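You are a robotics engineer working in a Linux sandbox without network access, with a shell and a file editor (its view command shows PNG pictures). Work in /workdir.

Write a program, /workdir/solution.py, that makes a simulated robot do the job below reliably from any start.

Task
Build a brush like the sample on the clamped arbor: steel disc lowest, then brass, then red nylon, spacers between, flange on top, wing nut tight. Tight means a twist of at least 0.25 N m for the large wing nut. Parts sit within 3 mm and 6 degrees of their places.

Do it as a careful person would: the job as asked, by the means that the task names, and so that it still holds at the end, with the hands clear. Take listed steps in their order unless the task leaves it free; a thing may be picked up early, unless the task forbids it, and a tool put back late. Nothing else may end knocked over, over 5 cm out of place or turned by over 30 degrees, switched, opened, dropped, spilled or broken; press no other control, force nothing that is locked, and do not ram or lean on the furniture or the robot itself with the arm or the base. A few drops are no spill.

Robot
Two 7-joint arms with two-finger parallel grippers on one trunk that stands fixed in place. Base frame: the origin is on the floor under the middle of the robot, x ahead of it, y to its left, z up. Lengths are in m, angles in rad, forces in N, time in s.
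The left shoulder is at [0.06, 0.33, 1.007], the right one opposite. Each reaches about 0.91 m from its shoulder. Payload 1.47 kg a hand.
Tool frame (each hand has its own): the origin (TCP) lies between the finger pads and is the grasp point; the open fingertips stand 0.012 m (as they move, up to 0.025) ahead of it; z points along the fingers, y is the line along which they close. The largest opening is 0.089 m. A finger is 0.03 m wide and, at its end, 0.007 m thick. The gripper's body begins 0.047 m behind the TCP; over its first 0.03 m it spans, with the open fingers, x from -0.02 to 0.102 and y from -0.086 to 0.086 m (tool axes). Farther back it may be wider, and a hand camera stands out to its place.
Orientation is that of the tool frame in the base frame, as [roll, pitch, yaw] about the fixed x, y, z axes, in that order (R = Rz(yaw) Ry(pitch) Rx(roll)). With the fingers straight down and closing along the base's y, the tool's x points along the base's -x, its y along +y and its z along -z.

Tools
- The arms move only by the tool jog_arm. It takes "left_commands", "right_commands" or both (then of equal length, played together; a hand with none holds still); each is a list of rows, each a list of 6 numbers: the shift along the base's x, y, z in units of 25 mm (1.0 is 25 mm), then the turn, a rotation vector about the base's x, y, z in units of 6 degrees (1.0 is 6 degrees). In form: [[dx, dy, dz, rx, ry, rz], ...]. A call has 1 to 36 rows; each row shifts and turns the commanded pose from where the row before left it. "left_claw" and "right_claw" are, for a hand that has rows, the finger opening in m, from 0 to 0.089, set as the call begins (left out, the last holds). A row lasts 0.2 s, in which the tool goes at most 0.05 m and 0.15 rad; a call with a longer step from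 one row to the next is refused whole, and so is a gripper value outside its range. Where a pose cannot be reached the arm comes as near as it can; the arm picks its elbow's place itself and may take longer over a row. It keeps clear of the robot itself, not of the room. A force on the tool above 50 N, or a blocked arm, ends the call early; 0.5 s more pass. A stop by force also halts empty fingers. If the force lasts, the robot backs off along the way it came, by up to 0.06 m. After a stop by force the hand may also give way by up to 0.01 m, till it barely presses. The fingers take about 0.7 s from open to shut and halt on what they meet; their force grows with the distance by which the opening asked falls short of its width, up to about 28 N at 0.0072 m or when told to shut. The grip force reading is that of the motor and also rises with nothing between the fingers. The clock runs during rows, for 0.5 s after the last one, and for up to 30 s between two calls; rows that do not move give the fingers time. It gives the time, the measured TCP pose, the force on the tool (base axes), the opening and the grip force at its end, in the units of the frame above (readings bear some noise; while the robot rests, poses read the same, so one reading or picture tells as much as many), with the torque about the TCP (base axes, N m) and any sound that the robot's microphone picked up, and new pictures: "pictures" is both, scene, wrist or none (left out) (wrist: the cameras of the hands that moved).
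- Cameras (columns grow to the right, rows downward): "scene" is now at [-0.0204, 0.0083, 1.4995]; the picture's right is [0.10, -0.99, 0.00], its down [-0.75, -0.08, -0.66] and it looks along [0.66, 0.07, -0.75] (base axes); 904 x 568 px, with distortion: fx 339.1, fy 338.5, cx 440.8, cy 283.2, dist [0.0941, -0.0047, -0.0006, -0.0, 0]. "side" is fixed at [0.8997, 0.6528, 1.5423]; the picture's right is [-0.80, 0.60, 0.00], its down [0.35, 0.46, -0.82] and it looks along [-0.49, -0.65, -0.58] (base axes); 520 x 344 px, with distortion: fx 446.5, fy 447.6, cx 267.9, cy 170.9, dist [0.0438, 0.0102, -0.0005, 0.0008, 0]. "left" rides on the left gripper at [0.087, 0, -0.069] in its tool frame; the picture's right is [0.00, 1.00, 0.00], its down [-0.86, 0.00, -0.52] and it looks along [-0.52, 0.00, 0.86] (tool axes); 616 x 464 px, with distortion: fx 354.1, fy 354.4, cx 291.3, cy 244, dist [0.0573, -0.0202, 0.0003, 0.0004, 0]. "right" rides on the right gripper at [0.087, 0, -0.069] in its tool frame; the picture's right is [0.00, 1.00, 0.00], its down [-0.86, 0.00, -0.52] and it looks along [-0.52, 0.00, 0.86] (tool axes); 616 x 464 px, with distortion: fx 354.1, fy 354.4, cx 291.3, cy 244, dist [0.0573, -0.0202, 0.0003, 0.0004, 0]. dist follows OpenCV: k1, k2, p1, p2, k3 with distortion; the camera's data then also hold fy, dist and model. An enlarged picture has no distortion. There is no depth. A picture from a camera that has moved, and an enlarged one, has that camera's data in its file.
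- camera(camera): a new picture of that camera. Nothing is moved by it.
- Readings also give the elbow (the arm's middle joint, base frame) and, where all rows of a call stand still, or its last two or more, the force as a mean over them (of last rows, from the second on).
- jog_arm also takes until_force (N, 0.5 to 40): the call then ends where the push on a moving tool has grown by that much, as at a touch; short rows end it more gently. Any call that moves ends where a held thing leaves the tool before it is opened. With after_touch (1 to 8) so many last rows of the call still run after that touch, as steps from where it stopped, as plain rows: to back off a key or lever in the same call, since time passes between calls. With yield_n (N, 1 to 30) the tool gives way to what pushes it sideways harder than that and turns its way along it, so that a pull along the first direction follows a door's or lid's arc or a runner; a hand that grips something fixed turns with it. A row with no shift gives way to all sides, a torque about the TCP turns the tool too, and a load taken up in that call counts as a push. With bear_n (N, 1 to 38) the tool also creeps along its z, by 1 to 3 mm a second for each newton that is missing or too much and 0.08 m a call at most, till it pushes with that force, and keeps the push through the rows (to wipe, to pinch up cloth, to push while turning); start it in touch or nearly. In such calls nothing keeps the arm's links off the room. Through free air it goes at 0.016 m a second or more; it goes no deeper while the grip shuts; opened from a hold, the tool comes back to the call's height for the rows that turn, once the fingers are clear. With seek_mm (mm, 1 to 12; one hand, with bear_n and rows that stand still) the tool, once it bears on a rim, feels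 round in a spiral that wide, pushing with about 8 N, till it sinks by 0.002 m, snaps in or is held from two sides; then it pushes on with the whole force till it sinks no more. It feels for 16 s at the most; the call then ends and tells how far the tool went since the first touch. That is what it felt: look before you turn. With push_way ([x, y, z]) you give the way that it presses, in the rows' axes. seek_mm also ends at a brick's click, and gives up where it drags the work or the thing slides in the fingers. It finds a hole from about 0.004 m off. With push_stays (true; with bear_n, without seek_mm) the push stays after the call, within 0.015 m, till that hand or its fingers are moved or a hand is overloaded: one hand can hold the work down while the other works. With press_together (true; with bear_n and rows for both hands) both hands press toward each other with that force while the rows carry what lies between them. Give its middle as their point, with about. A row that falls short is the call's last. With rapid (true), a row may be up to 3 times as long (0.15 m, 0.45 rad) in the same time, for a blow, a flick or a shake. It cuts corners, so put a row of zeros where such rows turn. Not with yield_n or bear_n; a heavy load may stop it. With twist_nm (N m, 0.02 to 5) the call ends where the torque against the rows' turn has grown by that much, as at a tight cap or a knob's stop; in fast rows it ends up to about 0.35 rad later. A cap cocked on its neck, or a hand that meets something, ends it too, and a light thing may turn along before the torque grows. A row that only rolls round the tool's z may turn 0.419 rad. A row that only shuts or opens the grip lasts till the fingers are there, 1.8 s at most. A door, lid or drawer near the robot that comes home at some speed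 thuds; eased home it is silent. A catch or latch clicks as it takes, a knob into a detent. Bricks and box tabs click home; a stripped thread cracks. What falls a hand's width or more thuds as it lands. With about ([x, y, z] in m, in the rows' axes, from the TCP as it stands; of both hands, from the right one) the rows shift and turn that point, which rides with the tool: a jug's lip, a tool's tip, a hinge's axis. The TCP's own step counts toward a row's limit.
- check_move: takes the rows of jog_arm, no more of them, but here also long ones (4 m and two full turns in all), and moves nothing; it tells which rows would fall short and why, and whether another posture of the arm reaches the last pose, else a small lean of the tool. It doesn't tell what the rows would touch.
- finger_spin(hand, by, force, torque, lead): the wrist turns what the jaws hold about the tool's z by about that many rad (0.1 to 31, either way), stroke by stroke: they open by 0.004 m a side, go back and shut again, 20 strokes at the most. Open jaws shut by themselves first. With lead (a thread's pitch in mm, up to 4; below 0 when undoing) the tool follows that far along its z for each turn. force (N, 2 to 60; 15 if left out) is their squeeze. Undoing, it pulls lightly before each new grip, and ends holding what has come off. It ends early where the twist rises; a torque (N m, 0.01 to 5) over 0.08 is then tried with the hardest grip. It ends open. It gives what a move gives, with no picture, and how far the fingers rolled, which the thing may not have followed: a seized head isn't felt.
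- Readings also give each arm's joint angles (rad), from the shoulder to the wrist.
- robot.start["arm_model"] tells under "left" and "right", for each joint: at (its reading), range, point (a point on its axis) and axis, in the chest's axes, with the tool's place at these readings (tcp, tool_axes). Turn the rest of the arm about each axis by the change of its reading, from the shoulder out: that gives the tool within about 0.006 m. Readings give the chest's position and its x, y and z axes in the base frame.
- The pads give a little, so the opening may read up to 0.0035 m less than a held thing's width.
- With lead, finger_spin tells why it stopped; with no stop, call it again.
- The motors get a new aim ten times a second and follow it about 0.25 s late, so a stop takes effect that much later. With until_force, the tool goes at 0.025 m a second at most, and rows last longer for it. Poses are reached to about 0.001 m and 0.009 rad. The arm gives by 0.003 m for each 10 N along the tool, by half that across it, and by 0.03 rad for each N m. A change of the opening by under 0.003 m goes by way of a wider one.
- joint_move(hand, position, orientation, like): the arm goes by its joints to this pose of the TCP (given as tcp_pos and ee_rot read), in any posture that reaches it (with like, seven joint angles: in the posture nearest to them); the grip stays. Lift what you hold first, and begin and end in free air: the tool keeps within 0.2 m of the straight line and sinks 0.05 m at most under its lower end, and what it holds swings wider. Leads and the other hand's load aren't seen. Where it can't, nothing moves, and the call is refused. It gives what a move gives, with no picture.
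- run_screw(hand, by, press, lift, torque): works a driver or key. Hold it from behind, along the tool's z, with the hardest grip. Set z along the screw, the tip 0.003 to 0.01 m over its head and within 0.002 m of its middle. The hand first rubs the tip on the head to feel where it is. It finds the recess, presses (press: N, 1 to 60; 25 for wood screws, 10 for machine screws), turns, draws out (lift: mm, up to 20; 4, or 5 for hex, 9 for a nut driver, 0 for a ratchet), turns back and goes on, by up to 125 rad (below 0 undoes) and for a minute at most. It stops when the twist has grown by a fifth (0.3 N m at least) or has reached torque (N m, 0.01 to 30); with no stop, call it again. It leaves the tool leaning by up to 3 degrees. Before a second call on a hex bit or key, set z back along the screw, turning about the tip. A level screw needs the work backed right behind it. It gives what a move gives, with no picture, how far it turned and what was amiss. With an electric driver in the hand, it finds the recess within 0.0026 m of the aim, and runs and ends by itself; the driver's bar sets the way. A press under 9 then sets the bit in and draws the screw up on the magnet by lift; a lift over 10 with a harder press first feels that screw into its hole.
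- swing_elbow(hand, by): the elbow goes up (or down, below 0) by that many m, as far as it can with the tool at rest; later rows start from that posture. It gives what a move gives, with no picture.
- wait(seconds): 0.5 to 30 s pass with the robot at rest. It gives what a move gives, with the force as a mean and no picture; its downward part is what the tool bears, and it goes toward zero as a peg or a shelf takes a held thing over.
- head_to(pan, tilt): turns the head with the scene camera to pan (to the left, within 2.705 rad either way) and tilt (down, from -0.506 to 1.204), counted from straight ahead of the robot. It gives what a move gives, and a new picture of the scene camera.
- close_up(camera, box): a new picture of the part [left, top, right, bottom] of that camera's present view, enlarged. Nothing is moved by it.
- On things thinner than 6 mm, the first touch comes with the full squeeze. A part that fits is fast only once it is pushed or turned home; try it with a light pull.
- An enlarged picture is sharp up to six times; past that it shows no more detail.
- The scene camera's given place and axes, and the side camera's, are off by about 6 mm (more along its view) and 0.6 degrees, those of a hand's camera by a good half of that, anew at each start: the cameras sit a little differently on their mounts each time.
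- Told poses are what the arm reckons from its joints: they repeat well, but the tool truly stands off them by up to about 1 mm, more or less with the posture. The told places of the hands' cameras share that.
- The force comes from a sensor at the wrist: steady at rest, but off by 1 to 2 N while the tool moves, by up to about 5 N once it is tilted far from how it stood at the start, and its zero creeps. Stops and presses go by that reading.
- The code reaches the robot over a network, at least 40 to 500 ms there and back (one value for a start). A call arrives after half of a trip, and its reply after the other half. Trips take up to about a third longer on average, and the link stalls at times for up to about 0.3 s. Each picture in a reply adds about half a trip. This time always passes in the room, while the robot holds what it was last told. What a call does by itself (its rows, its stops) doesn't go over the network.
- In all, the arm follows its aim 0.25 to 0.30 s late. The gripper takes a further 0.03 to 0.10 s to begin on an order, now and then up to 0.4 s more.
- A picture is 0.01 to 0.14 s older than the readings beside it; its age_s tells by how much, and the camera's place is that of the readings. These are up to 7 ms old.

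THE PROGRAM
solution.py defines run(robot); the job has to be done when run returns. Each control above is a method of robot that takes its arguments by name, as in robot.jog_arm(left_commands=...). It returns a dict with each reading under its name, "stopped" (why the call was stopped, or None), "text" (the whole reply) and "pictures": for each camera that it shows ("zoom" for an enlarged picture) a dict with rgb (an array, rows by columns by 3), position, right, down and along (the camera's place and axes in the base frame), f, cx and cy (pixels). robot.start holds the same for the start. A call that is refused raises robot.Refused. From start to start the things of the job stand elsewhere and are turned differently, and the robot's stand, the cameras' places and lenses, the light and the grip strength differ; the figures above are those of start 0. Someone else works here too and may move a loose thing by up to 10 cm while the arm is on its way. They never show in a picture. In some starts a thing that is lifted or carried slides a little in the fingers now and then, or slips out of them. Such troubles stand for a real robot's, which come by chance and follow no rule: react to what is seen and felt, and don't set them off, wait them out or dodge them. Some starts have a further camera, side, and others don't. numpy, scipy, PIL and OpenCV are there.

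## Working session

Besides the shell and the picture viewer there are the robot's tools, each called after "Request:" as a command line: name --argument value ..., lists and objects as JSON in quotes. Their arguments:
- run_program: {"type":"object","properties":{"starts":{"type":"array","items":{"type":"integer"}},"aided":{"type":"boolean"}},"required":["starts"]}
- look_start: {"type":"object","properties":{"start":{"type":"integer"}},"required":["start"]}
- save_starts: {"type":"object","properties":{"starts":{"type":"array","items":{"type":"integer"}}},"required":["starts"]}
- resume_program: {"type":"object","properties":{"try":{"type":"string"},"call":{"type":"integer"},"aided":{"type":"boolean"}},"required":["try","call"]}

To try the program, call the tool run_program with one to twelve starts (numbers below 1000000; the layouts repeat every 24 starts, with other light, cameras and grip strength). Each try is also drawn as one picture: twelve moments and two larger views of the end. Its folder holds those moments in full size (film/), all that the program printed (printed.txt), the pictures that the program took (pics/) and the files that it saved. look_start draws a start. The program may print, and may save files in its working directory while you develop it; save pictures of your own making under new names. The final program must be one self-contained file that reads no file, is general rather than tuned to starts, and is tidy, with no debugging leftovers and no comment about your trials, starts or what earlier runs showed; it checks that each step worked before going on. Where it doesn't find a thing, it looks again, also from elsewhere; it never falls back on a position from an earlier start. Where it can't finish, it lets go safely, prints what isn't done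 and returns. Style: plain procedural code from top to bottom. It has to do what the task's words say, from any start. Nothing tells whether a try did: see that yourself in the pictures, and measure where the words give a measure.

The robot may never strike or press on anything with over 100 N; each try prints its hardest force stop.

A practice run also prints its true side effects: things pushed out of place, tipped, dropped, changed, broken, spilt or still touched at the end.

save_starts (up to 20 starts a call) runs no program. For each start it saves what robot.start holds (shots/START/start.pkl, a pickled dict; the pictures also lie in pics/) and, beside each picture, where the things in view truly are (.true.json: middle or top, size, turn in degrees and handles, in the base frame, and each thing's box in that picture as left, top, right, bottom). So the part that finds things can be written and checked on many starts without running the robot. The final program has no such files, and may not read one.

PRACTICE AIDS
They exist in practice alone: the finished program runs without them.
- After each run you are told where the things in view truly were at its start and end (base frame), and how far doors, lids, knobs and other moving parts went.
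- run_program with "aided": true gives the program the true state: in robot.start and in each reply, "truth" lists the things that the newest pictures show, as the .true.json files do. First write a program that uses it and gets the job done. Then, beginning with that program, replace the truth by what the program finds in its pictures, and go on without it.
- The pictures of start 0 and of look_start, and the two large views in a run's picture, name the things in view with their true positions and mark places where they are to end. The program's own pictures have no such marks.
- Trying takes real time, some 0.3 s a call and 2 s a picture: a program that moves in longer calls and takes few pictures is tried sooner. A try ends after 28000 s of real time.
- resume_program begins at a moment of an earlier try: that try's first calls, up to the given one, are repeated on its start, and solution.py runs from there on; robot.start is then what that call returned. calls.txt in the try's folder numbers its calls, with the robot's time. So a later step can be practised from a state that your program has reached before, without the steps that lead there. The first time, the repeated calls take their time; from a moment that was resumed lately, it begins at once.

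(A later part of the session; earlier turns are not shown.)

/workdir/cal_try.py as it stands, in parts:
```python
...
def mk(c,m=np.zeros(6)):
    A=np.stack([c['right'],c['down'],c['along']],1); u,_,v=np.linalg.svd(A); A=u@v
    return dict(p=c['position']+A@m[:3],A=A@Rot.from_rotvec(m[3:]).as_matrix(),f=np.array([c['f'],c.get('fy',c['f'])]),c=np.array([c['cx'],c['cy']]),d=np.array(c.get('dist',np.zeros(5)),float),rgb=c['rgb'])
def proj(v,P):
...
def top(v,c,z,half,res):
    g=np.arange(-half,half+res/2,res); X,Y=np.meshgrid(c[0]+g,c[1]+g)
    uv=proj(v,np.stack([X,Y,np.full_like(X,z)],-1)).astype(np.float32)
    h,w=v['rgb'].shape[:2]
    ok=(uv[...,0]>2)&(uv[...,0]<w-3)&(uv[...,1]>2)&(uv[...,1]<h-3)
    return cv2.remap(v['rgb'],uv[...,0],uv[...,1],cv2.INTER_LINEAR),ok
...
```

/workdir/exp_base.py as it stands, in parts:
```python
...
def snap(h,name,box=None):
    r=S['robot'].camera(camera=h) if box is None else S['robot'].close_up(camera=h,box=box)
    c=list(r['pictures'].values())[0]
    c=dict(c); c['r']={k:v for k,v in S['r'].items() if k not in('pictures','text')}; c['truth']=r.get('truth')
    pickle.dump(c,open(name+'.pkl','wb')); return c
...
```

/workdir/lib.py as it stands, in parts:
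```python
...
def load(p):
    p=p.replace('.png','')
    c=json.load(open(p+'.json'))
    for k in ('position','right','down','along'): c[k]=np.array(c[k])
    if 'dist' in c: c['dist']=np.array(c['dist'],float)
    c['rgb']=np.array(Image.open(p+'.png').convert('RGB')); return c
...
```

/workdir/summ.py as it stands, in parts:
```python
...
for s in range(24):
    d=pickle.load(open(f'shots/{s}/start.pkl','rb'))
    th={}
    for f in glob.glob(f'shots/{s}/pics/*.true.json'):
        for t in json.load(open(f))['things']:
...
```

```bash
cd /workdir; grep "^#" runs/013_start0/printed.txt | sed 's/stopped in row \([0-9]*\).*/STOP \1/; s/T \[[^]]*\]//' | cut -c1-330
```

```text
# u (0.0012, 0)
# [([0.596, -0.06, 0.979], -98.0, 0)]
# 46.7 [0.5961, -0.0597, 0.9956] [-3.141, 0.0, 3.142] F [-0.5, -0.1, -0.4]  w 0.0215 27.9 j7 -2.826 ["STOP 7
# [([0.596, -0.06, 0.973], -98.0, 0)]
# 48.9 [0.5961, -0.0597, 0.9877] [-3.141, 0.0, 3.142] F [0.0, 0.1, -0.1]  w 0.0215 28.4 j7 -2.827 []
# [([0.596, -0.06, 0.965], -98.0, 0)]
# 52.0 [0.5966, -0.0597, 1.0045] [-3.141, 0.0, 3.142] F [0.2, 0.3, -0.1]  w 0.0215 27.7 j7 -2.822 []
# u (0.002, 0)
# [([0.597, -0.061, 0.979], -103.0, 0)]
# 58.8 [0.5972, -0.0599, 0.997] [-3.142, -0.002, -3.141] F [-0.2, -0.1, 0.0]  w 0.0211 27.6 j7 -2.822 ["STOP 6
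# [([0.597, -0.06, 0.975], -103.0, 0)]
# 61.0 [0.597, -0.0599, 0.9967] [3.136, 0.002, -3.14] F [-3.8, -0.3, 9.2]  w 0.0211 27.9 j7 -2.824 []
# [([0.597, -0.06, 0.975], -103.0, 0)]
# 64.1 [0.5966, -0.0597, 0.9959] [3.14, -0.002, -3.142] F [-5.3, -1.6, 7.7]  w 0.0211 27.9 j7 -2.822 []
# u (0, 0.002)
# [([0.595, -0.059, 0.98], -103.0, 0)]
# 71.0 [0.5956, -0.0588, 0.9962] [-3.141, -0.002, -3.141] F [0.1, -0.3, 0.0]  w 0.0211 28.2 j7 -2.817 ["STOP 7
# [([0.595, -0.059, 0.974], -103.0, 0)]
# 73.3 [0.5957, -0.0586, 0.9963] [-3.141, -0.002, -3.141] F [-0.5, -0.8, 0.4]  w 0.0211 28.3 j7 -2.815 ["STOP 8
# [([0.595, -0.059, 0.974], -103.0, 0)]
# 76.3 [0.5958, -0.0566, 1.0029] [3.14, -0.002, -3.141] F [-0.1, 0.2, -0.2]  w 0.0211 27.9 j7 -2.81 []
# b (0.0015, 0)
# [([0.596, -0.06, 0.98], -103.0, 0)]
# 80.7 [0.5962, -0.0602, 0.9955] [3.14, -0.002, -3.141] F [0.3, 0.0, -0.4]  w 0.0211 28.3 j7 -2.815 ["STOP 6
# [([0.596, -0.06, 0.973], -103.0, 0)]
# 83.0 [0.5959, -0.0605, 0.9801] [3.14, -0.002, -3.141] F [-0.2, -0.1, -0.3]  w 0.0211 27.9 j7 -2.817 []
# [([0.595, -0.061, 0.958], -103.0, 0)]
# 86.0 [0.5958, -0.0605, 1.0045] [-3.134, 0.0, 3.133] F [-0.2, 0.1, -0.2]  w 0.0211 27.7 j7 -2.798 []
# b (0, 0.0025)
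# [([0.595, -0.058, 0.98], -103.0, 0)]
# 88.9 [0.5957, -0.0576, 0.9976] [3.139, -0.002, 3.141] F [-0.4, -0.7, 0.5]  w 0.0211 28.4 j7 -2.806 ["STOP 5
# [([0.595, -0.058, 0.975], -103.0, 0)]
# 91.2 [0.5954, -0.0594, 0.9931] [3.141, 0.0, 3.141] F [0.5, -2.1, -0.1]  w 0.0211 27.6 j7 -2.806 []
# [([0.595, -0.06, 0.971], -103.0, 0)]
# 94.2 [0.5944, -0.0565, 1.0033] [3.138, 0.0, -3.138] F [0.2, -0.2, -0.3]  w 0.0211 27.8 j7 -2.803 []
# s (0, 0.003)
# [([0.594, -0.058, 0.979], -103.0, 0)]
# 101.0 [0.5945, -0.0577, 0.9979] [3.138, 0.0, -3.138] F [-0.2, -0.2, 0.4]  w 0.0211 27.9 j7 -2.805 ["STOP 6
# [([0.594, -0.058, 0.976], -103.0, 0)]
# 110.8 [0.5956, -0.0595, 0.9367] [-3.136, 0.007, -3.14] F [0.1, 0.0, 0.2]  w 0.0211 27.7 j7 -2.808 ['the right tool went since the first touch: [0.0008, -0.002, -0.061]', 'STOP 4
# ['the right tool went since the first touch: [0.0008, -0.002, -0.061]', 'STOP 4
# [([0.595, -0.06, 0.915], -103.0, 0)]
# 113.8 [0.5956, -0.0599, 1.0042] [-3.136, 0.007, -3.14] F [-0.1, -0.1, -0.5]  w 0.0211 28.0 j7 -2.787 []
# s (0.003, 0)
# [([0.598, -0.06, 0.979], -103.0, 0)]
# 116.9 [0.5984, -0.0599, 0.9978] [3.138, -0.003, -3.14] F [0.2, -0.1, 0.2]  w 0.0211 28.1 j7 -2.796 ["STOP 6
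# [([0.598, -0.06, 0.975], -103.0, 0)]
# 126.5 [0.5957, -0.06, 0.9367] [3.138, 0.002, -3.14] F [0.3, 0.1, 0.1]  w 0.0211 27.7 j7 -2.8 ['the right tool went since the first touch: [-0.0025, -0.0003, -0.0609]', 'STOP 4
# ['the right tool went since the first touch: [-0.0025, -0.0003, -0.0609]', 'STOP 4
# [([0.595, -0.06, 0.915], -103.0, 0)]
# 129.5 [0.5957, -0.0598, 1.0039] [3.136, 0.004, -3.14] F [0.1, -0.2, -0.6]  w 0.0211 27.7 j7 -2.779 []
# s (-0.003, 0.003)
# [([0.591, -0.057, 0.98], -103.0, 0)]
# 133.8 [0.5917, -0.057, 0.9977] [-3.138, 0.005, -3.14] F [-0.2, -0.2, 0.1]  w 0.0211 27.6 j7 -2.766 ["STOP 6
# [([0.591, -0.057, 0.975], -103.0, 0)]
# 144.8 [0.595, -0.0594, 0.9367] [-3.138, 0.005, 3.14] F [-0.2, -0.2, 0.3]  w 0.0211 28.1 j7 -2.773 ['the right tool went since the first touch: [0.0032, -0.0027, -0.0609]', 'STOP 4
# ['the right tool went since the first touch: [0.0032, -0.0027, -0.0609]', 'STOP 4
# [([0.595, -0.06, 0.915], -103.0, 0)]
# 147.9 [0.5957, -0.0598, 1.0039] [-3.138, 0.005, 3.14] F [0.0, 0.0, -0.5]  w 0.0211 28.3 j7 -2.758 []
```

```bash
cd /workdir; cat > geo.py <<'E'
import pickle,json,glob,numpy as np,cv2
from cal_try import *
from scipy.signal import fftconvolve
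def things(s):
    th={}
    for f in glob.glob(f'shots/{s}/pics/*.true.json'):
        for t in json.load(open(f))['things']: th[(t['name'],tuple(t['centre']))]=t
    return list(th.values())
ims=[]
for s in range(24):
    d=pickle.load(open(f'shots/{s}/start.pkl','rb')); T=things(s)
    P=[t for t in T if any(k in t['name'] for k in('disc','spacer','flange','wing'))]
    sc=d['pictures']['scene']; look=sc['position']+sc['along']*(.85-sc['position'][2])/sc['along'][2]
    c=np.mean([t['centre'][:2] for t in P],0); half=.3;res=.002
    g=np.arange(-40,41)*res; r=np.hypot(*np.meshgrid(g,g)); k=(r<.032)/(r<.032).sum()-((r>.056)&(r<.075))/((r>.056)&(r<.075)).sum()*2
    B=[];W=[]
    for n in('scene','left','right'):
        im,ok=top(mk(d['pictures'][n]),c,.865,half,res); f=im.astype(float)+8
        b=np.clip((np.log(f[...,2]/f[...,0])+.05)/.3,0,1); B.append(b*ok);W.append(ok)
    b=np.sum(B,0)/np.maximum(1,np.sum(W,0)); sc_=fftconvolve(b,k,'same')
    gg=np.arange(-half,half+res/2,res); sc_[np.hypot(*np.meshgrid(gg,gg))>.17]=-1
    y,x=np.unravel_index(sc_.argmax(),sc_.shape); a=c+np.array([x,y])*res-half
    L=np.array([.06,.33]);R=np.array([.06,-.33])
    f=lambda p:'%.2f/%.2f'%(np.linalg.norm(p-L),np.linalg.norm(p-R))
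    print(s,'arbor',a.round(3),'%.2f'%sc_.max(),'look-a',(look[:2]-a).round(2),f(a),'|',' '.join(t['name'].replace('arbor ','')[:2]+' '+f(np.array(t['centre'][:2]))+'(%d)'%(np.linalg.norm(t['centre'][:2]-a)*1000) for t in sorted(P,key=lambda t:t['name'])))
E
python3 geo.py; python3 - <<'E'
import pickle,numpy as np
m=pickle.load(open('/workdir/shots/0/start.pkl','rb'))['arm_model']['right']
P=np.array(m['point']);print(np.linalg.norm(P[3]-P[1]),np.linalg.norm(P[4]-P[3]),np.linalg.norm((P[6]-P[5])[:2]),P[5][2]-m['tcp'][2])
E
```

```text
0 arbor [ 0.586 -0.056] 0.77 look-a [-0.04  0.12] 0.65/0.59 | sp 0.67/0.44(174) sp 0.49/0.57(166) br 0.55/0.74(242) cl 0.69/0.56(72) la 0.61/0.43(161) ny 0.63/0.68(118) st 0.55/0.52(110)
1 arbor [ 0.634 -0.008] 0.67 look-a [0.06 0.02] 0.67/0.66 | sp 0.76/0.60(157) sp 0.67/0.72(75) br 0.56/0.79(242) cl 0.74/0.63(108) la 0.64/0.58(82) ny 0.64/0.77(147) st 0.55/0.68(146)
2 arbor [ 0.489 -0.008] 0.77 look-a [-0.02 -0.05] 0.55/0.54 | sp 0.61/0.48(101) sp 0.37/0.55(178) br 0.44/0.67(201) cl 0.64/0.43(169) la 0.61/0.35(212) ny 0.65/0.66(141) st 0.46/0.52(85)
3 arbor [ 0.638 -0.11 ] 0.80 look-a [0.01 0.06] 0.73/0.62 | sp 0.64/0.51(120) sp 0.58/0.65(184) br 0.66/0.75(208) cl 0.81/0.59(122) la 0.77/0.50(171) ny 0.68/0.64(76) st 0.61/0.55(120)
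4 arbor [ 0.584 -0.11 ] 0.77 look-a [ 0. -0.] 0.68/0.57 | sp 0.72/0.45(161) sp 0.51/0.68(268) br 0.58/0.71(232) cl 0.75/0.54(98) la 0.78/0.42(239) ny 0.66/0.66(113) st 0.56/0.50(129)
5 arbor [ 0.539 -0.109] 0.74 look-a [0.01 0.02] 0.65/0.53 | sp 0.63/0.37(162) sp 0.57/0.60(142) br 0.55/0.68(231) cl 0.60/0.45(84) la 0.74/0.37(230) ny 0.70/0.62(96) st 0.51/0.47(140)
6 arbor [0.532 0.088] 0.79 look-a [ 0.01 -0.04] 0.53/0.63 | sp 0.59/0.50(166) sp 0.38/0.68(179) br 0.50/0.81(214) cl 0.59/0.59(89) la 0.52/0.45(180) ny 0.48/0.70(109) st 0.47/0.53(103)
7 arbor [ 0.585 -0.009] 0.67 look-a [0.23 0.02] 0.62/0.62 | sp 0.72/0.53(170) sp 0.55/0.68(130) br 0.57/0.77(221) cl 0.69/0.56(115) la 0.56/0.48(137) ny 0.50/0.62(139) st 0.57/0.58(51)
8 arbor [ 0.538 -0.057] 0.80 look-a [0.01 0.04] 0.62/0.55 | sp 0.57/0.41(138) sp 0.50/0.55(123) br 0.52/0.71(237) cl 0.73/0.51(145) la 0.74/0.43(221) ny 0.60/0.63(90) st 0.54/0.46(108)
9 arbor [ 0.631 -0.007] 0.74 look-a [ 0.   -0.03] 0.66/0.66 | sp 0.58/0.51(152) sp 0.47/0.63(199) br 0.63/0.81(202) cl 0.70/0.60(97) la 0.73/0.49(241) ny 0.67/0.73(86) st 0.58/0.60(83)
10 arbor [0.451 0.456] 0.57 look-a [-0.04  0.04] 0.41/0.88 | sp 0.46/0.82(127) sp 0.41/0.97(147) br 0.36/0.97(214) cl 0.40/0.80(88) la 0.38/0.71(179) ny 0.47/0.96(79) st 0.30/0.80(107)
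11 arbor [0.536 0.042] 0.73 look-a [0.01 0.04] 0.56/0.60 | sp 0.55/0.45(154) sp 0.43/0.64(150) br 0.47/0.77(244) cl 0.65/0.55(135) la 0.68/0.51(192) ny 0.53/0.72(143) st 0.47/0.56(85)
12 arbor [0.586 0.091] 0.76 look-a [ 0.03 -0.02] 0.58/0.67 | sp 0.53/0.64(51) sp 0.41/0.71(205) br 0.57/0.86(229) cl 0.59/0.62(66) la 0.68/0.56(203) ny 0.66/0.79(117) st 0.46/0.67(129)
13 arbor [ 0.537 -0.004] 0.73 look-a [ 0.02 -0.01] 0.58/0.58 | sp 0.64/0.47(142) sp 0.54/0.76(234) br 0.46/0.72(239) cl 0.58/0.52(64) la 0.69/0.43(229) ny 0.56/0.68(124) st 0.46/0.53(119)
14 arbor [0.488 0.088] 0.61 look-a [-0.01 -0.06] 0.49/0.60 | sp 0.52/0.46(152) sp 0.37/0.73(218) br 0.45/0.79(228) cl 0.40/0.51(124) la 0.64/0.46(240) ny 0.44/0.66(98) st 0.36/0.60(137)
15 arbor [ 0.54  -0.111] 0.66 look-a [-0.02  0.07] 0.65/0.53 | sp 0.65/0.44(88) sp 0.47/0.56(198) br 0.57/0.67(206) cl 0.73/0.44(150) la 0.66/0.35(192) ny 0.61/0.58(79) st 0.53/0.43(137)
16 arbor [ 0.489 -0.059] 0.70 look-a [0.   0.05] 0.58/0.51 | sp 0.65/0.43(123) sp 0.35/0.57(250) br 0.48/0.64(199) cl 0.55/0.43(74) la 0.76/0.44(229) ny 0.64/0.60(100) st 0.46/0.50(114)
17 arbor [0.488 0.042] 0.61 look-a [-0.   -0.02] 0.52/0.57 | sp 0.55/0.43(151) sp 0.33/0.62(201) br 0.42/0.74(239) cl 0.59/0.53(91) la 0.57/0.35(230) ny 0.46/0.64(107) st 0.39/0.58(131)
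18 arbor [0.686 0.091] 0.78 look-a [0.03 0.05] 0.67/0.75 | sp 0.62/0.59(172) sp 0.52/0.83(249) br 0.63/0.90(223) cl 0.73/0.69(129) la 0.63/0.68(72) ny 0.66/0.83(104) st 0.58/0.74(103)
19 arbor [0.538 0.084] 0.74 look-a [0.01 0.  ] 0.54/0.63 | sp 0.51/0.49(141) sp 0.41/0.69(162) br 0.44/0.80(253) cl 0.63/0.73(111) la 0.59/0.49(178) ny 0.50/0.72(119) st 0.43/0.60(104)
20 arbor [ 0.482 -0.006] 0.66 look-a [-0.02 -0.06] 0.54/0.53 | sp 0.58/0.39(152) sp 0.35/0.63(239) br 0.47/0.70(212) cl 0.63/0.46(127) la 0.66/0.38(223) ny 0.51/0.60(82) st 0.48/0.46(83)
21 arbor [ 0.586 -0.009] 0.76 look-a [-0.04  0.09] 0.63/0.62 | sp 0.62/0.52(104) sp 0.49/0.73(233) br 0.57/0.76(198) cl 0.70/0.58(110) la 0.56/0.47(152) ny 0.52/0.64(129) st 0.58/0.57(58)
22 arbor [ 0.63  -0.104] 0.58 look-a [0.01 0.06] 0.72/0.61 | sp 0.66/0.46(153) sp 0.62/0.68(159) br 0.64/0.75(223) cl 0.76/0.58(79) la 0.77/0.50(178) ny 0.64/0.63(91) st 0.68/0.57(48)
23 arbor [ 0.529 -0.105] 0.65 look-a [0.01 0.04] 0.64/0.52 | sp 0.64/0.36(169) sp 0.48/0.46(160) br 0.56/0.67(212) cl 0.75/0.50(136) la 0.75/0.42(191) ny 0.57/0.57(103) st 0.57/0.41(114)
0.2976980013369253 0.3511035459803845 0.07602848150528854 0.24679999999999996
```

Request:
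save_starts --starts '[24,25,26,27,28,29,30,31,32,33,34,35,36,37,38,39,40,41,42,43]'

```text
shots/24: start.pkl, pics/000_scene.true.json, pics/000_right.true.json, pics/000_left.true.json, pics/000_side.true.json
shots/25: start.pkl, pics/000_scene.true.json, pics/000_right.true.json, pics/000_left.true.json, pics/000_side.true.json
shots/26: start.pkl, pics/000_scene.true.json, pics/000_right.true.json, pics/000_left.true.json, pics/000_side.true.json
shots/27: start.pkl, pics/000_scene.true.json, pics/000_right.true.json, pics/000_left.true.json, pics/000_side.true.json
shots/28: start.pkl, pics/000_scene.true.json, pics/000_right.true.json, pics/000_left.true.json, pics/000_side.true.json
shots/29: start.pkl, pics/000_scene.true.json, pics/000_right.true.json, pics/000_left.true.json, pics/000_side.true.json
shots/30: start.pkl, pics/000_scene.true.json, pics/000_right.true.json, pics/000_left.true.json, pics/000_side.true.json
shots/31: start.pkl, pics/000_scene.true.json, pics/000_right.true.json, pics/000_left.true.json, pics/000_side.true.json
shots/32: start.pkl, pics/000_scene.true.json, pics/000_right.true.json, pics/000_left.true.json, pics/000_side.true.json
shots/33: start.pkl, pics/000_scene.true.json, pics/000_right.true.json, pics/000_left.true.json, pics/000_side.true.json
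shots/34: start.pkl, pics/000_scene.true.json, pics/000_right.true.json, pics/000_left.true.json, pics/000_side.true.json
shots/35: start.pkl, pics/000_scene.true.json, pics/000_right.true.json, pics/000_left.true.json, pics/000_side.true.json
shots/36: start.pkl, pics/000_scene.true.json, pics/000_right.true.json, pics/000_left.true.json, pics/000_side.true.json
shots/37: start.pkl, pics/000_scene.true.json, pics/000_right.true.json, pics/000_left.true.json, pics/000_side.true.json
shots/38: start.pkl, pics/000_scene.true.json, pics/000_right.true.json, pics/000_left.true.json, pics/000_side.true.json
shots/39: start.pkl, pics/000_scene.true.json, pics/000_right.true.json, pics/000_left.true.json, pics/000_side.true.json
shots/40: start.pkl, pics/000_scene.true.json, pics/000_right.true.json, pics/000_left.true.json, pics/000_side.true.json
shots/41: start.pkl, pics/000_scene.true.json, pics/000_right.true.json, pics/000_left.true.json, pics/000_side.true.json
shots/42: start.pkl, pics/000_scene.true.json, pics/000_right.true.json, pics/000_left.true.json, pics/000_side.true.json
shots/43: start.pkl, pics/000_scene.true.json, pics/000_right.true.json, pics/000_left.true.json, pics/000_side.true.json
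```

Request:
save_starts --starts '[44,45,46,47,58,66,82,90,106,114,51,70,49,55,62,63,64,65,68,71]'

```text
shots/44: start.pkl, pics/000_scene.true.json, pics/000_right.true.json, pics/000_left.true.json, pics/000_side.true.json
shots/45: start.pkl, pics/000_scene.true.json, pics/000_right.true.json, pics/000_left.true.json, pics/000_side.true.json
shots/46: start.pkl, pics/000_scene.true.json, pics/000_right.true.json, pics/000_left.true.json, pics/000_side.true.json
shots/47: start.pkl, pics/000_scene.true.json, pics/000_right.true.json, pics/000_left.true.json, pics/000_side.true.json
shots/58: start.pkl, pics/000_scene.true.json, pics/000_right.true.json, pics/000_left.true.json, pics/000_side.true.json
shots/66: start.pkl, pics/000_scene.true.json, pics/000_right.true.json, pics/000_left.true.json, pics/000_side.true.json
shots/82: start.pkl, pics/000_scene.true.json, pics/000_right.true.json, pics/000_left.true.json, pics/000_side.true.json
shots/90: start.pkl, pics/000_scene.true.json, pics/000_right.true.json, pics/000_left.true.json, pics/000_side.true.json
shots/106: start.pkl, pics/000_scene.true.json, pics/000_right.true.json, pics/000_left.true.json, pics/000_side.true.json
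shots/114: start.pkl, pics/000_scene.true.json, pics/000_right.true.json, pics/000_left.true.json, pics/000_side.true.json
shots/51: start.pkl, pics/000_scene.true.json, pics/000_right.true.json, pics/000_left.true.json, pics/000_side.true.json
shots/70: start.pkl, pics/000_scene.true.json, pics/000_right.true.json, pics/000_left.true.json, pics/000_side.true.json
shots/49: start.pkl, pics/000_scene.true.json, pics/000_right.true.json, pics/000_left.true.json, pics/000_side.true.json
shots/55: start.pkl, pics/000_scene.true.json, pics/000_right.true.json, pics/000_left.true.json, pics/000_side.true.json
shots/62: start.pkl, pics/000_scene.true.json, pics/000_right.true.json, pics/000_left.true.json, pics/000_side.true.json
shots/63: start.pkl, pics/000_scene.true.json, pics/000_right.true.json, pics/000_left.true.json, pics/000_side.true.json
shots/64: start.pkl, pics/000_scene.true.json, pics/000_right.true.json, pics/000_left.true.json, pics/000_side.true.json
shots/65: start.pkl, pics/000_scene.true.json, pics/000_right.true.json, pics/000_left.true.json, pics/000_side.true.json
shots/68: start.pkl, pics/000_scene.true.json, pics/000_right.true.json, pics/000_left.true.json, pics/000_side.true.json
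shots/71: start.pkl, pics/000_scene.true.json, pics/000_right.true.json, pics/000_left.true.json, pics/000_side.true.json
```

```bash
cd /workdir; cat > geo2.py <<'E'
import pickle,json,glob,numpy as np,cv2,os,itertools
from cal_try import *
from scipy.signal import fftconvolve
ims=[]
for s in sorted(map(int,os.listdir('shots'))):
    d=pickle.load(open(f'shots/{s}/start.pkl','rb'))
    vs=[mk(d['pictures'][n]) for n in('scene','left','right')]
    sc=d['pictures']['scene']; out=[]
    zs=np.arange(.6,1.06,.01)
    for z in zs:
        look=sc['position']+sc['along']*(z-sc['position'][2])/sc['along'][2]
        T=[]
        for v in vs:
            im,ok=top(v,look,z,.3,.003); g=np.log(im.astype(np.float32).sum(2)+20)
            T.append(np.clip(cv2.GaussianBlur(g,(0,0),1.5)-cv2.GaussianBlur(g,(0,0),6),-.12,.12)*ok)
        out.append(sum(cv2.matchTemplate(a,b[6:-6,6:-6],cv2.TM_CCORR).max() for a,b in itertools.combinations(T,2)))
    out=np.array(out); z=zs[out.argmax()]
    look=sc['position']+sc['along']*(z-sc['position'][2])/sc['along'][2]
    c=look[:2]; half=.4;res=.002
    g=np.arange(-40,41)*res; r=np.hypot(*np.meshgrid(g,g)); k=(r<.032)/(r<.032).sum()
    k2=((r>.056)&(r<.075))/((r>.056)&(r<.075)).sum()
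    B=[];B2=[];W=[]
    for v in vs:
        im,ok=top(v,c,z+.015,half,res); f=np.log(im.astype(float)+8)
        ch=np.stack([f[...,1]-f[...,0],f[...,2]-f[...,1]],-1); mid=ok&(np.hypot(*np.meshgrid(*[np.arange(401)-200]*2))<100)
        if mid.sum()<500: continue
        ch-=np.median(ch[mid&(ch[...,0]<-.1)],0)
        b=np.clip((ch[...,0]-.42)/.15,0,1); B2.append(b*ok); B.append(b*np.clip((.85-ch[...,1])/.15,0,1)*ok);W.append(ok)
    n=np.maximum(1,np.sum(W,0)); b=np.sum(B,0)/n; b2=np.sum(B2,0)/n; sc_=fftconvolve(b,k,'same')-2*fftconvolve(b2,k2,'same')
    y,x=np.unravel_index(sc_.argmax(),sc_.shape); a=c+np.array([x,y])*res-half; m1=sc_.max(); cv2.circle(sc_,(int(x),int(y)),30,-1,-1)
    print(s,s%24,'z %.2f %.2f'%(z,np.max(out[np.abs(zs-z)>.055])/out.max()),a.round(3),'%.2f %.2f'%(m1,sc_.max()))
E
python3 geo2.py | sort -k2,2n -k1,1n | column -c 200
```

```text
bash: column: command not found
```

```bash
cd /workdir && ls && cat exp_base.py && cat cal_try.py && cat lib.py && cat geo2.py
```

```text
cal0.pkl
cal_try.py
exp_base.py
geo.py
geo2.py
lib.py
mont.py
pics
pk.py
runs
shots
solution.py
start0
summ.py
import numpy as np, pickle, cv2
from scipy.spatial.transform import Rotation as Rot
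np.set_printoptions(precision=4,suppress=True,linewidth=200)
S={}
def pose(h):
    r=S['r']; return np.array(r[h+'_tcp_pos']), Rot.from_euler('xyz',r[h+'_ee_rot'])
def show(h,tag=''):
    r=S['r']; print(tag,r['time'],r[h+'_tcp_pos'],r[h+'_ee_rot'],'F',r[h+'_force'],'T',r[h+'_ft_torque'],'w',r[h+'_grip_width'],r[h+'_gripper_force'],'j7',r[h+'_joint angles'][6],[l[:150] for l in r["text"].split("\n") if not l.startswith(("left","right_","right j","chest","head","time"))])
def rel(h,d,rv=(0,0,0),n=1,claw=None,rest=0,tag='',**kw):
    d=np.array(d,float);rv=np.array(rv,float)
    rows=[list(d/n/0.025)+list(np.degrees(rv)/n/6)]*n+[[0]*6]*rest
    a={h+'_commands':rows}
    if claw is not None: a[h+'_claw']=claw
    S['r']=S['robot'].jog_arm(**a,**kw); show(h,tag); return S['r']
def go(h,p,R=None,claw=None,step=0.03,rest=2,**kw):
    p0,R0=pose(h)
    d=np.array(p)-p0; rv=(R*R0.inv()).as_rotvec() if R is not None else np.zeros(3)
    n=int(max(1,np.ceil(np.linalg.norm(d)/step),np.ceil(np.linalg.norm(rv)/0.14)))
    return rel(h,d,rv,n,claw,rest,tag='go %s'%np.array(p),**kw)
def down(yaw,tilt=0): return Rot.from_euler('xyz',[np.pi,0,np.pi+np.radians(yaw)])*Rot.from_euler('y',np.radians(tilt))
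def snap(h,name,box=None):
    r=S['robot'].camera(camera=h) if box is None else S['robot'].close_up(camera=h,box=box)
    c=list(r['pictures'].values())[0]
    c=dict(c); c['r']={k:v for k,v in S['r'].items() if k not in('pictures','text')}; c['truth']=r.get('truth')
    pickle.dump(c,open(name+'.pkl','wb')); return c
def wait(h,s=0.5):
    S['r']=S['robot'].wait(seconds=s); show(h,'wait')
import pickle, numpy as np, cv2, time, sys
from scipy.spatial.transform import Rotation as Rot
from scipy.optimize import least_squares
np.set_printoptions(precision=4,suppress=True,linewidth=200)
def mk(c,m=np.zeros(6)):
    A=np.stack([c['right'],c['down'],c['along']],1); u,_,v=np.linalg.svd(A); A=u@v
    return dict(p=c['position']+A@m[:3],A=A@Rot.from_rotvec(m[3:]).as_matrix(),f=np.array([c['f'],c.get('fy',c['f'])]),c=np.array([c['cx'],c['cy']]),d=np.array(c.get('dist',np.zeros(5)),float),rgb=c['rgb'])
def proj(v,P):
    q=(P-v['p'])@v['A']; z=np.maximum(q[...,2],1e-3); x=q[...,0]/z;y=q[...,1]/z
    r=x*x+y*y; k1,k2,p1,p2,k3=v['d']; rr=np.minimum(r,3); s=1+k1*rr+k2*rr*rr
    return np.stack([x*s+2*p1*x*y+p2*(r+2*x*x),y*s+p1*(r+2*y*y)+2*p2*x*y],-1)*v['f']+v['c']
def top(v,c,z,half,res):
    g=np.arange(-half,half+res/2,res); X,Y=np.meshgrid(c[0]+g,c[1]+g)
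    uv=proj(v,np.stack([X,Y,np.full_like(X,z)],-1)).astype(np.float32)
    h,w=v['rgb'].shape[:2]
    ok=(uv[...,0]>2)&(uv[...,0]<w-3)&(uv[...,1]>2)&(uv[...,1]<h-3)
    return cv2.remap(v['rgb'],uv[...,0],uv[...,1],cv2.INTER_LINEAR),ok
def calib(cs,c,z,verbose=True):
    m=np.zeros(6);half=.25;res=.001
    for it,S in enumerate((16,4)):
        vs=[mk(k,m) for k in cs]; T=[]
        for v in vs:
            im,ok=top(v,c,z,half,res); g=np.log(im.astype(np.float32).sum(2)+20)
            T.append((np.clip(cv2.GaussianBlur(g,(0,0),1)-cv2.GaussianBlur(g,(0,0),6),-.12,.12),ok))
        obs=[];W=18
        for i in range(len(cs)):
            for j in range(i):
                a=[];b=[]
                for y in range(40,460,25):
                    for x in range(40,460,25):
                        sl=np.s_[y-W:y+W+1,x-W:x+W+1]
                        if not(T[i][1][sl].all() and T[j][1][sl].all()): continue
                        r=cv2.matchTemplate(T[j][0][y-W-S:y+W+S+1,x-W-S:x+W+S+1],T[i][0][sl],cv2.TM_CCOEFF_NORMED)
                        _,mx,_,(u,w)=cv2.minMaxLoc(r)
                        if mx<.8 or not(0<u<2*S and 0<w<2*S): continue
                        du=.5*(r[w,u-1]-r[w,u+1])/(r[w,u-1]+r[w,u+1]-2*mx);dw=.5*(r[w-1,u]-r[w+1,u])/(r[w-1,u]+r[w+1,u]-2*mx)
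                        a.append([x,y]);b.append([x+u+du-S,y+w+dw-S])
                if a:
                    f=lambda q,v:(np.c_[np.array(q)*res-half+c,np.full(len(q),z)]-v['p'])@v['A']
                    obs.append((i,j,f(a,vs[i]),f(b,vs[j])))
        def rs(x):
            vs=[mk(k,x[:6]) for k in cs]
            def hit(v,q):
                d=q@v['A'].T; return (v['p']+d*((x[6]-v['p'][2])/d[:,2:]))[:,:2]
            return np.concatenate([(hit(vs[i],a)-hit(vs[j],b)).ravel() for i,j,a,b in obs])*1000
        s=least_squares(rs,np.r_[m,z],loss='cauchy',f_scale=.5,x_scale=.003)
        m=s.x[:6];z=s.x[6]
        if verbose: print(len(s.fun)//2,s.x*1000,np.median(np.abs(s.fun)))
    return m,z
if __name__=='__main__':
    cs=[pickle.load(open(f'runs/005_start0/cal{k}.pkl','rb')) for k in range(10)]
    for sel in ([0,1,2,3,4,5,6,7,8],[0,1,2,3,4,6],[0,1,2,3,4,5,6],[0,4,6,8],[0,1,3,5],[1,2,7,8]):
        t=time.time(); m,z=calib([cs[k] for k in sel],np.array([.55,-.05]),.85); print(sel,time.time()-t)
    m,z=calib(cs,np.array([.55,-.05]),.85); pickle.dump((m,z),open('cal0.pkl','wb'))
    ims=[top(mk(k,m),[.55,-.05],z+.009,.15,.0005) for k in cs[:9]]
    ims=[i*o[...,None] for i,o in ims]
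    cv2.imwrite('pics/a.png',np.vstack([np.hstack(ims[k:k+3]) for k in (0,3,6)])[...,::-1])
import json, numpy as np, cv2
from PIL import Image
def load(p):
    p=p.replace('.png','')
    c=json.load(open(p+'.json'))
    for k in ('position','right','down','along'): c[k]=np.array(c[k])
    if 'dist' in c: c['dist']=np.array(c['dist'],float)
    c['rgb']=np.array(Image.open(p+'.png').convert('RGB')); return c
def K(c): return np.array([[c['f'],0,c['cx']],[0,c.get('fy',c['f']),c['cy']],[0,0,1.]])
def ray(c,uv):
    n=cv2.undistortPoints(np.array(uv,float).reshape(-1,1,2),K(c),c.get('dist',np.zeros(5))).reshape(-1,2)
    d=n[:,:1]*c['right']+n[:,1:]*c['down']+c['along']; return d/np.linalg.norm(d,axis=1,keepdims=True)
def tri(obs):
    A=np.zeros((3,3));b=np.zeros(3)
    for c,uv in obs:
        d=ray(c,uv)[0];M=np.eye(3)-np.outer(d,d);A+=M;b+=M@c['position']
    p=np.linalg.solve(A,b); return p,[np.linalg.norm(np.cross(p-c['position'],ray(c,uv)[0])) for c,uv in obs]
def onz(c,uv,z):
    d=ray(c,uv); return c['position']+d*((z-c['position'][2])/d[:,2:3])
import pickle,json,glob,numpy as np,cv2,os,itertools
from cal_try import *
from scipy.signal import fftconvolve
ims=[]
for s in sorted(map(int,os.listdir('shots'))):
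    d=pickle.load(open(f'shots/{s}/start.pkl','rb'))
    vs=[mk(d['pictures'][n]) for n in('scene','left','right')]
    sc=d['pictures']['scene']; out=[]
    zs=np.arange(.6,1.06,.01)
    for z in zs:
        look=sc['position']+sc['along']*(z-sc['position'][2])/sc['along'][2]
        T=[]
        for v in vs:
            im,ok=top(v,look,z,.3,.003); g=np.log(im.astype(np.float32).sum(2)+20)
            T.append(np.clip(cv2.GaussianBlur(g,(0,0),1.5)-cv2.GaussianBlur(g,(0,0),6),-.12,.12)*ok)
        out.append(sum(cv2.matchTemplate(a,b[6:-6,6:-6],cv2.TM_CCORR).max() for a,b in itertools.combinations(T,2)))
    out=np.array(out); z=zs[out.argmax()]
    look=sc['position']+sc['along']*(z-sc['position'][2])/sc['along'][2]
    c=look[:2]; half=.4;res=.002
    g=np.arange(-40,41)*res; r=np.hypot(*np.meshgrid(g,g)); k=(r<.032)/(r<.032).sum()
    k2=((r>.056)&(r<.075))/((r>.056)&(r<.075)).sum()
    B=[];B2=[];W=[]
    for v in vs:
        im,ok=top(v,c,z+.015,half,res); f=np.log(im.astype(float)+8)
        ch=np.stack([f[...,1]-f[...,0],f[...,2]-f[...,1]],-1); mid=ok&(np.hypot(*np.meshgrid(*[np.arange(401)-200]*2))<100)
        if mid.sum()<500: continue
        ch-=np.median(ch[mid&(ch[...,0]<-.1)],0)
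        b=np.clip((ch[...,0]-.42)/.15,0,1); B2.append(b*ok); B.append(b*np.clip((.85-ch[...,1])/.15,0,1)*ok);W.append(ok)
    n=np.maximum(1,np.sum(W,0)); b=np.sum(B,0)/n; b2=np.sum(B2,0)/n; sc_=fftconvolve(b,k,'same')-2*fftconvolve(b2,k2,'same')
    y,x=np.unravel_index(sc_.argmax(),sc_.shape); a=c+np.array([x,y])*res-half; m1=sc_.max(); cv2.circle(sc_,(int(x),int(y)),30,-1,-1)
    print(s,s%24,'z %.2f %.2f'%(z,np.max(out[np.abs(zs-z)>.055])/out.max()),a.round(3),'%.2f %.2f'%(m1,sc_.max()))
```

```bash
cd /workdir && cat mont.py pk.py summ.py geo.py; cat solution.py | sed -n 1,200p; ls shots/0 shots/0/pics runs/013_start0
```

```text
import sys
from PIL import Image, ImageDraw
out=sys.argv[1]; cols=int(sys.argv[2]); w=int(sys.argv[3]); fs=sys.argv[4:]
ims=[Image.open(f).convert('RGB') for f in fs]
ims=[i.resize((w,int(i.height*w/i.width)),Image.LANCZOS) for i in ims]
h=max(i.height for i in ims)
W=Image.new('RGB',(w*cols,h*((len(ims)+cols-1)//cols)))
for k,i in enumerate(ims):
    ImageDraw.Draw(i).text((3,3),'/'.join(fs[k].split('/')[-3:]),fill=(255,255,0))
    W.paste(i,(w*(k%cols),h*(k//cols)))
W.save(out)
import pickle,sys,cv2,numpy as np
ims=[cv2.resize(pickle.load(open(f,'rb'))['rgb'],(616,464)) for f in sys.argv[2:]]
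n=int(sys.argv[1])
while len(ims)%n: ims.append(ims[0]*0)
cv2.imwrite('/workdir/pics/a.png',np.vstack([np.hstack(ims[k:k+n]) for k in range(0,len(ims),n)])[...,::-1])
import json,pickle,glob
for s in range(24):
    d=pickle.load(open(f'shots/{s}/start.pkl','rb'))
    th={}
    for f in glob.glob(f'shots/{s}/pics/*.true.json'):
        for t in json.load(open(f))['things']:
            th[(t['name'],tuple(t['centre']))]=t
    print(s,d['left_tcp_pos'],d['right_tcp_pos'],d['head pan, tilt'],d['chest position'],list(d['pictures']))
    print('    ','; '.join(f"{k[0].split()[0] if 'spacer' not in k[0] else 'sp'} {k[1][0]:.2f},{k[1][1]:.2f},{k[1][2]:.3f}" for k,t in sorted(th.items())))
import pickle,json,glob,numpy as np,cv2
from cal_try import *
from scipy.signal import fftconvolve
def things(s):
    th={}
    for f in glob.glob(f'shots/{s}/pics/*.true.json'):
        for t in json.load(open(f))['things']: th[(t['name'],tuple(t['centre']))]=t
    return list(th.values())
ims=[]
for s in range(24):
    d=pickle.load(open(f'shots/{s}/start.pkl','rb')); T=things(s)
    P=[t for t in T if any(k in t['name'] for k in('disc','spacer','flange','wing'))]
    sc=d['pictures']['scene']; look=sc['position']+sc['along']*(.85-sc['position'][2])/sc['along'][2]
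    c=np.mean([t['centre'][:2] for t in P],0); half=.3;res=.002
    g=np.arange(-40,41)*res; r=np.hypot(*np.meshgrid(g,g)); k=(r<.032)/(r<.032).sum()-((r>.056)&(r<.075))/((r>.056)&(r<.075)).sum()*2
    B=[];W=[]
    for n in('scene','left','right'):
        im,ok=top(mk(d['pictures'][n]),c,.865,half,res); f=im.astype(float)+8
        b=np.clip((np.log(f[...,2]/f[...,0])+.05)/.3,0,1); B.append(b*ok);W.append(ok)
    b=np.sum(B,0)/np.maximum(1,np.sum(W,0)); sc_=fftconvolve(b,k,'same')
    gg=np.arange(-half,half+res/2,res); sc_[np.hypot(*np.meshgrid(gg,gg))>.17]=-1
    y,x=np.unravel_index(sc_.argmax(),sc_.shape); a=c+np.array([x,y])*res-half
    L=np.array([.06,.33]);R=np.array([.06,-.33])
    f=lambda p:'%.2f/%.2f'%(np.linalg.norm(p-L),np.linalg.norm(p-R))
    print(s,'arbor',a.round(3),'%.2f'%sc_.max(),'look-a',(look[:2]-a).round(2),f(a),'|',' '.join(t['name'].replace('arbor ','')[:2]+' '+f(np.array(t['centre'][:2]))+'(%d)'%(np.linalg.norm(t['centre'][:2]-a)*1000) for t in sorted(P,key=lambda t:t['name'])))
import numpy as np, pickle, cv2
from scipy.spatial.transform import Rotation as Rot
np.set_printoptions(precision=4,suppress=True,linewidth=200)
S={}
def pose(h):
    r=S['r']; return np.array(r[h+'_tcp_pos']), Rot.from_euler('xyz',r[h+'_ee_rot'])
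def show(h,tag=''):
    r=S['r']; print(tag,r['time'],r[h+'_tcp_pos'],r[h+'_ee_rot'],'F',r[h+'_force'],'T',r[h+'_ft_torque'],'w',r[h+'_grip_width'],r[h+'_gripper_force'],'j7',r[h+'_joint angles'][6],[l[:150] for l in r["text"].split("\n") if not l.startswith(("left","right_","right j","chest","head","time"))])
def rel(h,d,rv=(0,0,0),n=1,claw=None,rest=0,tag='',**kw):
    d=np.array(d,float);rv=np.array(rv,float)
    rows=[list(d/n/0.025)+list(np.degrees(rv)/n/6)]*n+[[0]*6]*rest
    a={h+'_commands':rows}
    if claw is not None: a[h+'_claw']=claw
    S['r']=S['robot'].jog_arm(**a,**kw); show(h,tag); return S['r']
def go(h,p,R=None,claw=None,step=0.03,rest=2,**kw):
    p0,R0=pose(h)
    d=np.array(p)-p0; rv=(R*R0.inv()).as_rotvec() if R is not None else np.zeros(3)
    n=int(max(1,np.ceil(np.linalg.norm(d)/step),np.ceil(np.linalg.norm(rv)/0.14)))
    return rel(h,d,rv,n,claw,rest,tag='go %s'%np.array(p),**kw)
def down(yaw,tilt=0): return Rot.from_euler('xyz',[np.pi,0,np.pi+np.radians(yaw)])*Rot.from_euler('y',np.radians(tilt))
def snap(h,name,box=None):
    r=S['robot'].camera(camera=h) if box is None else S['robot'].close_up(camera=h,box=box)
    c=list(r['pictures'].values())[0]
    c=dict(c); c['r']={k:v for k,v in S['r'].items() if k not in('pictures','text')}; c['truth']=r.get('truth')
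    pickle.dump(c,open(name+'.pkl','wb')); return c
def wait(h,s=0.5):
    S['r']=S['robot'].wait(seconds=s); show(h,'wait')
def truth(n): return [(t['centre'],t['yaw'],t['tilt']) for t in S['r']['truth'] if n in t['name'] and t['centre'][2]>.87]
def fine(h,p,R):
    for k in range(4):
        p0,R0=pose(h)
        if np.linalg.norm(p0-p)<.0005 and (R*R0.inv()).magnitude()<.01: break
        go(h,p,R)
def run(robot):
    S['robot']=robot; h='right'; S['r']=robot.wait(seconds=.5); show(h)
    for mode,o in [('u',(.0012,0)),('u',(.002,0)),('u',(0,.002)),('b',(.0015,0)),('b',(0,.0025)),('s',(0,.003)),('s',(.003,0)),('s',(-.003,.003))]:
        print('#',mode,o)
        fine(h,np.array([.595+o[0],-.0601+o[1],1.002]),down(0))
        print('#',truth('spacer'))
        rel(h,(0,0,-.018),n=12,until_force=3,tag='#'); print('#',truth('spacer'))
        if S['r']['stopped']:
            if mode=='u': rel(h,(0,0,-.008),n=8,until_force=10,tag='#')
            if mode=='b': rel(h,(0,0,0),n=8,bear_n=4,yield_n=1,tag='#')
            if mode=='s': rel(h,(0,0,0),n=4,bear_n=4,seek_mm=5,tag='#'); print('#',[l for l in S['r']['text'].split("\n") if not l.startswith(("left","right_","right j","chest","head","time"))])
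            print('#',truth('spacer'))
        rel(h,(0,0,1.004-pose(h)[0][2]),n=12,yield_n=1,tag='#')
        if S['r']['right_grip_width']<.02: break
runs/013_start0:
calls.txt
film
film.png
pics
printed.txt
solution.py

shots/0:
pics
start.pkl

shots/0/pics:
000_left.json
000_left.png
000_left.true.json
000_right.json
000_right.png
000_right.true.json
000_scene.json
000_scene.png
000_scene.true.json
000_side.json
000_side.png
000_side.true.json
```

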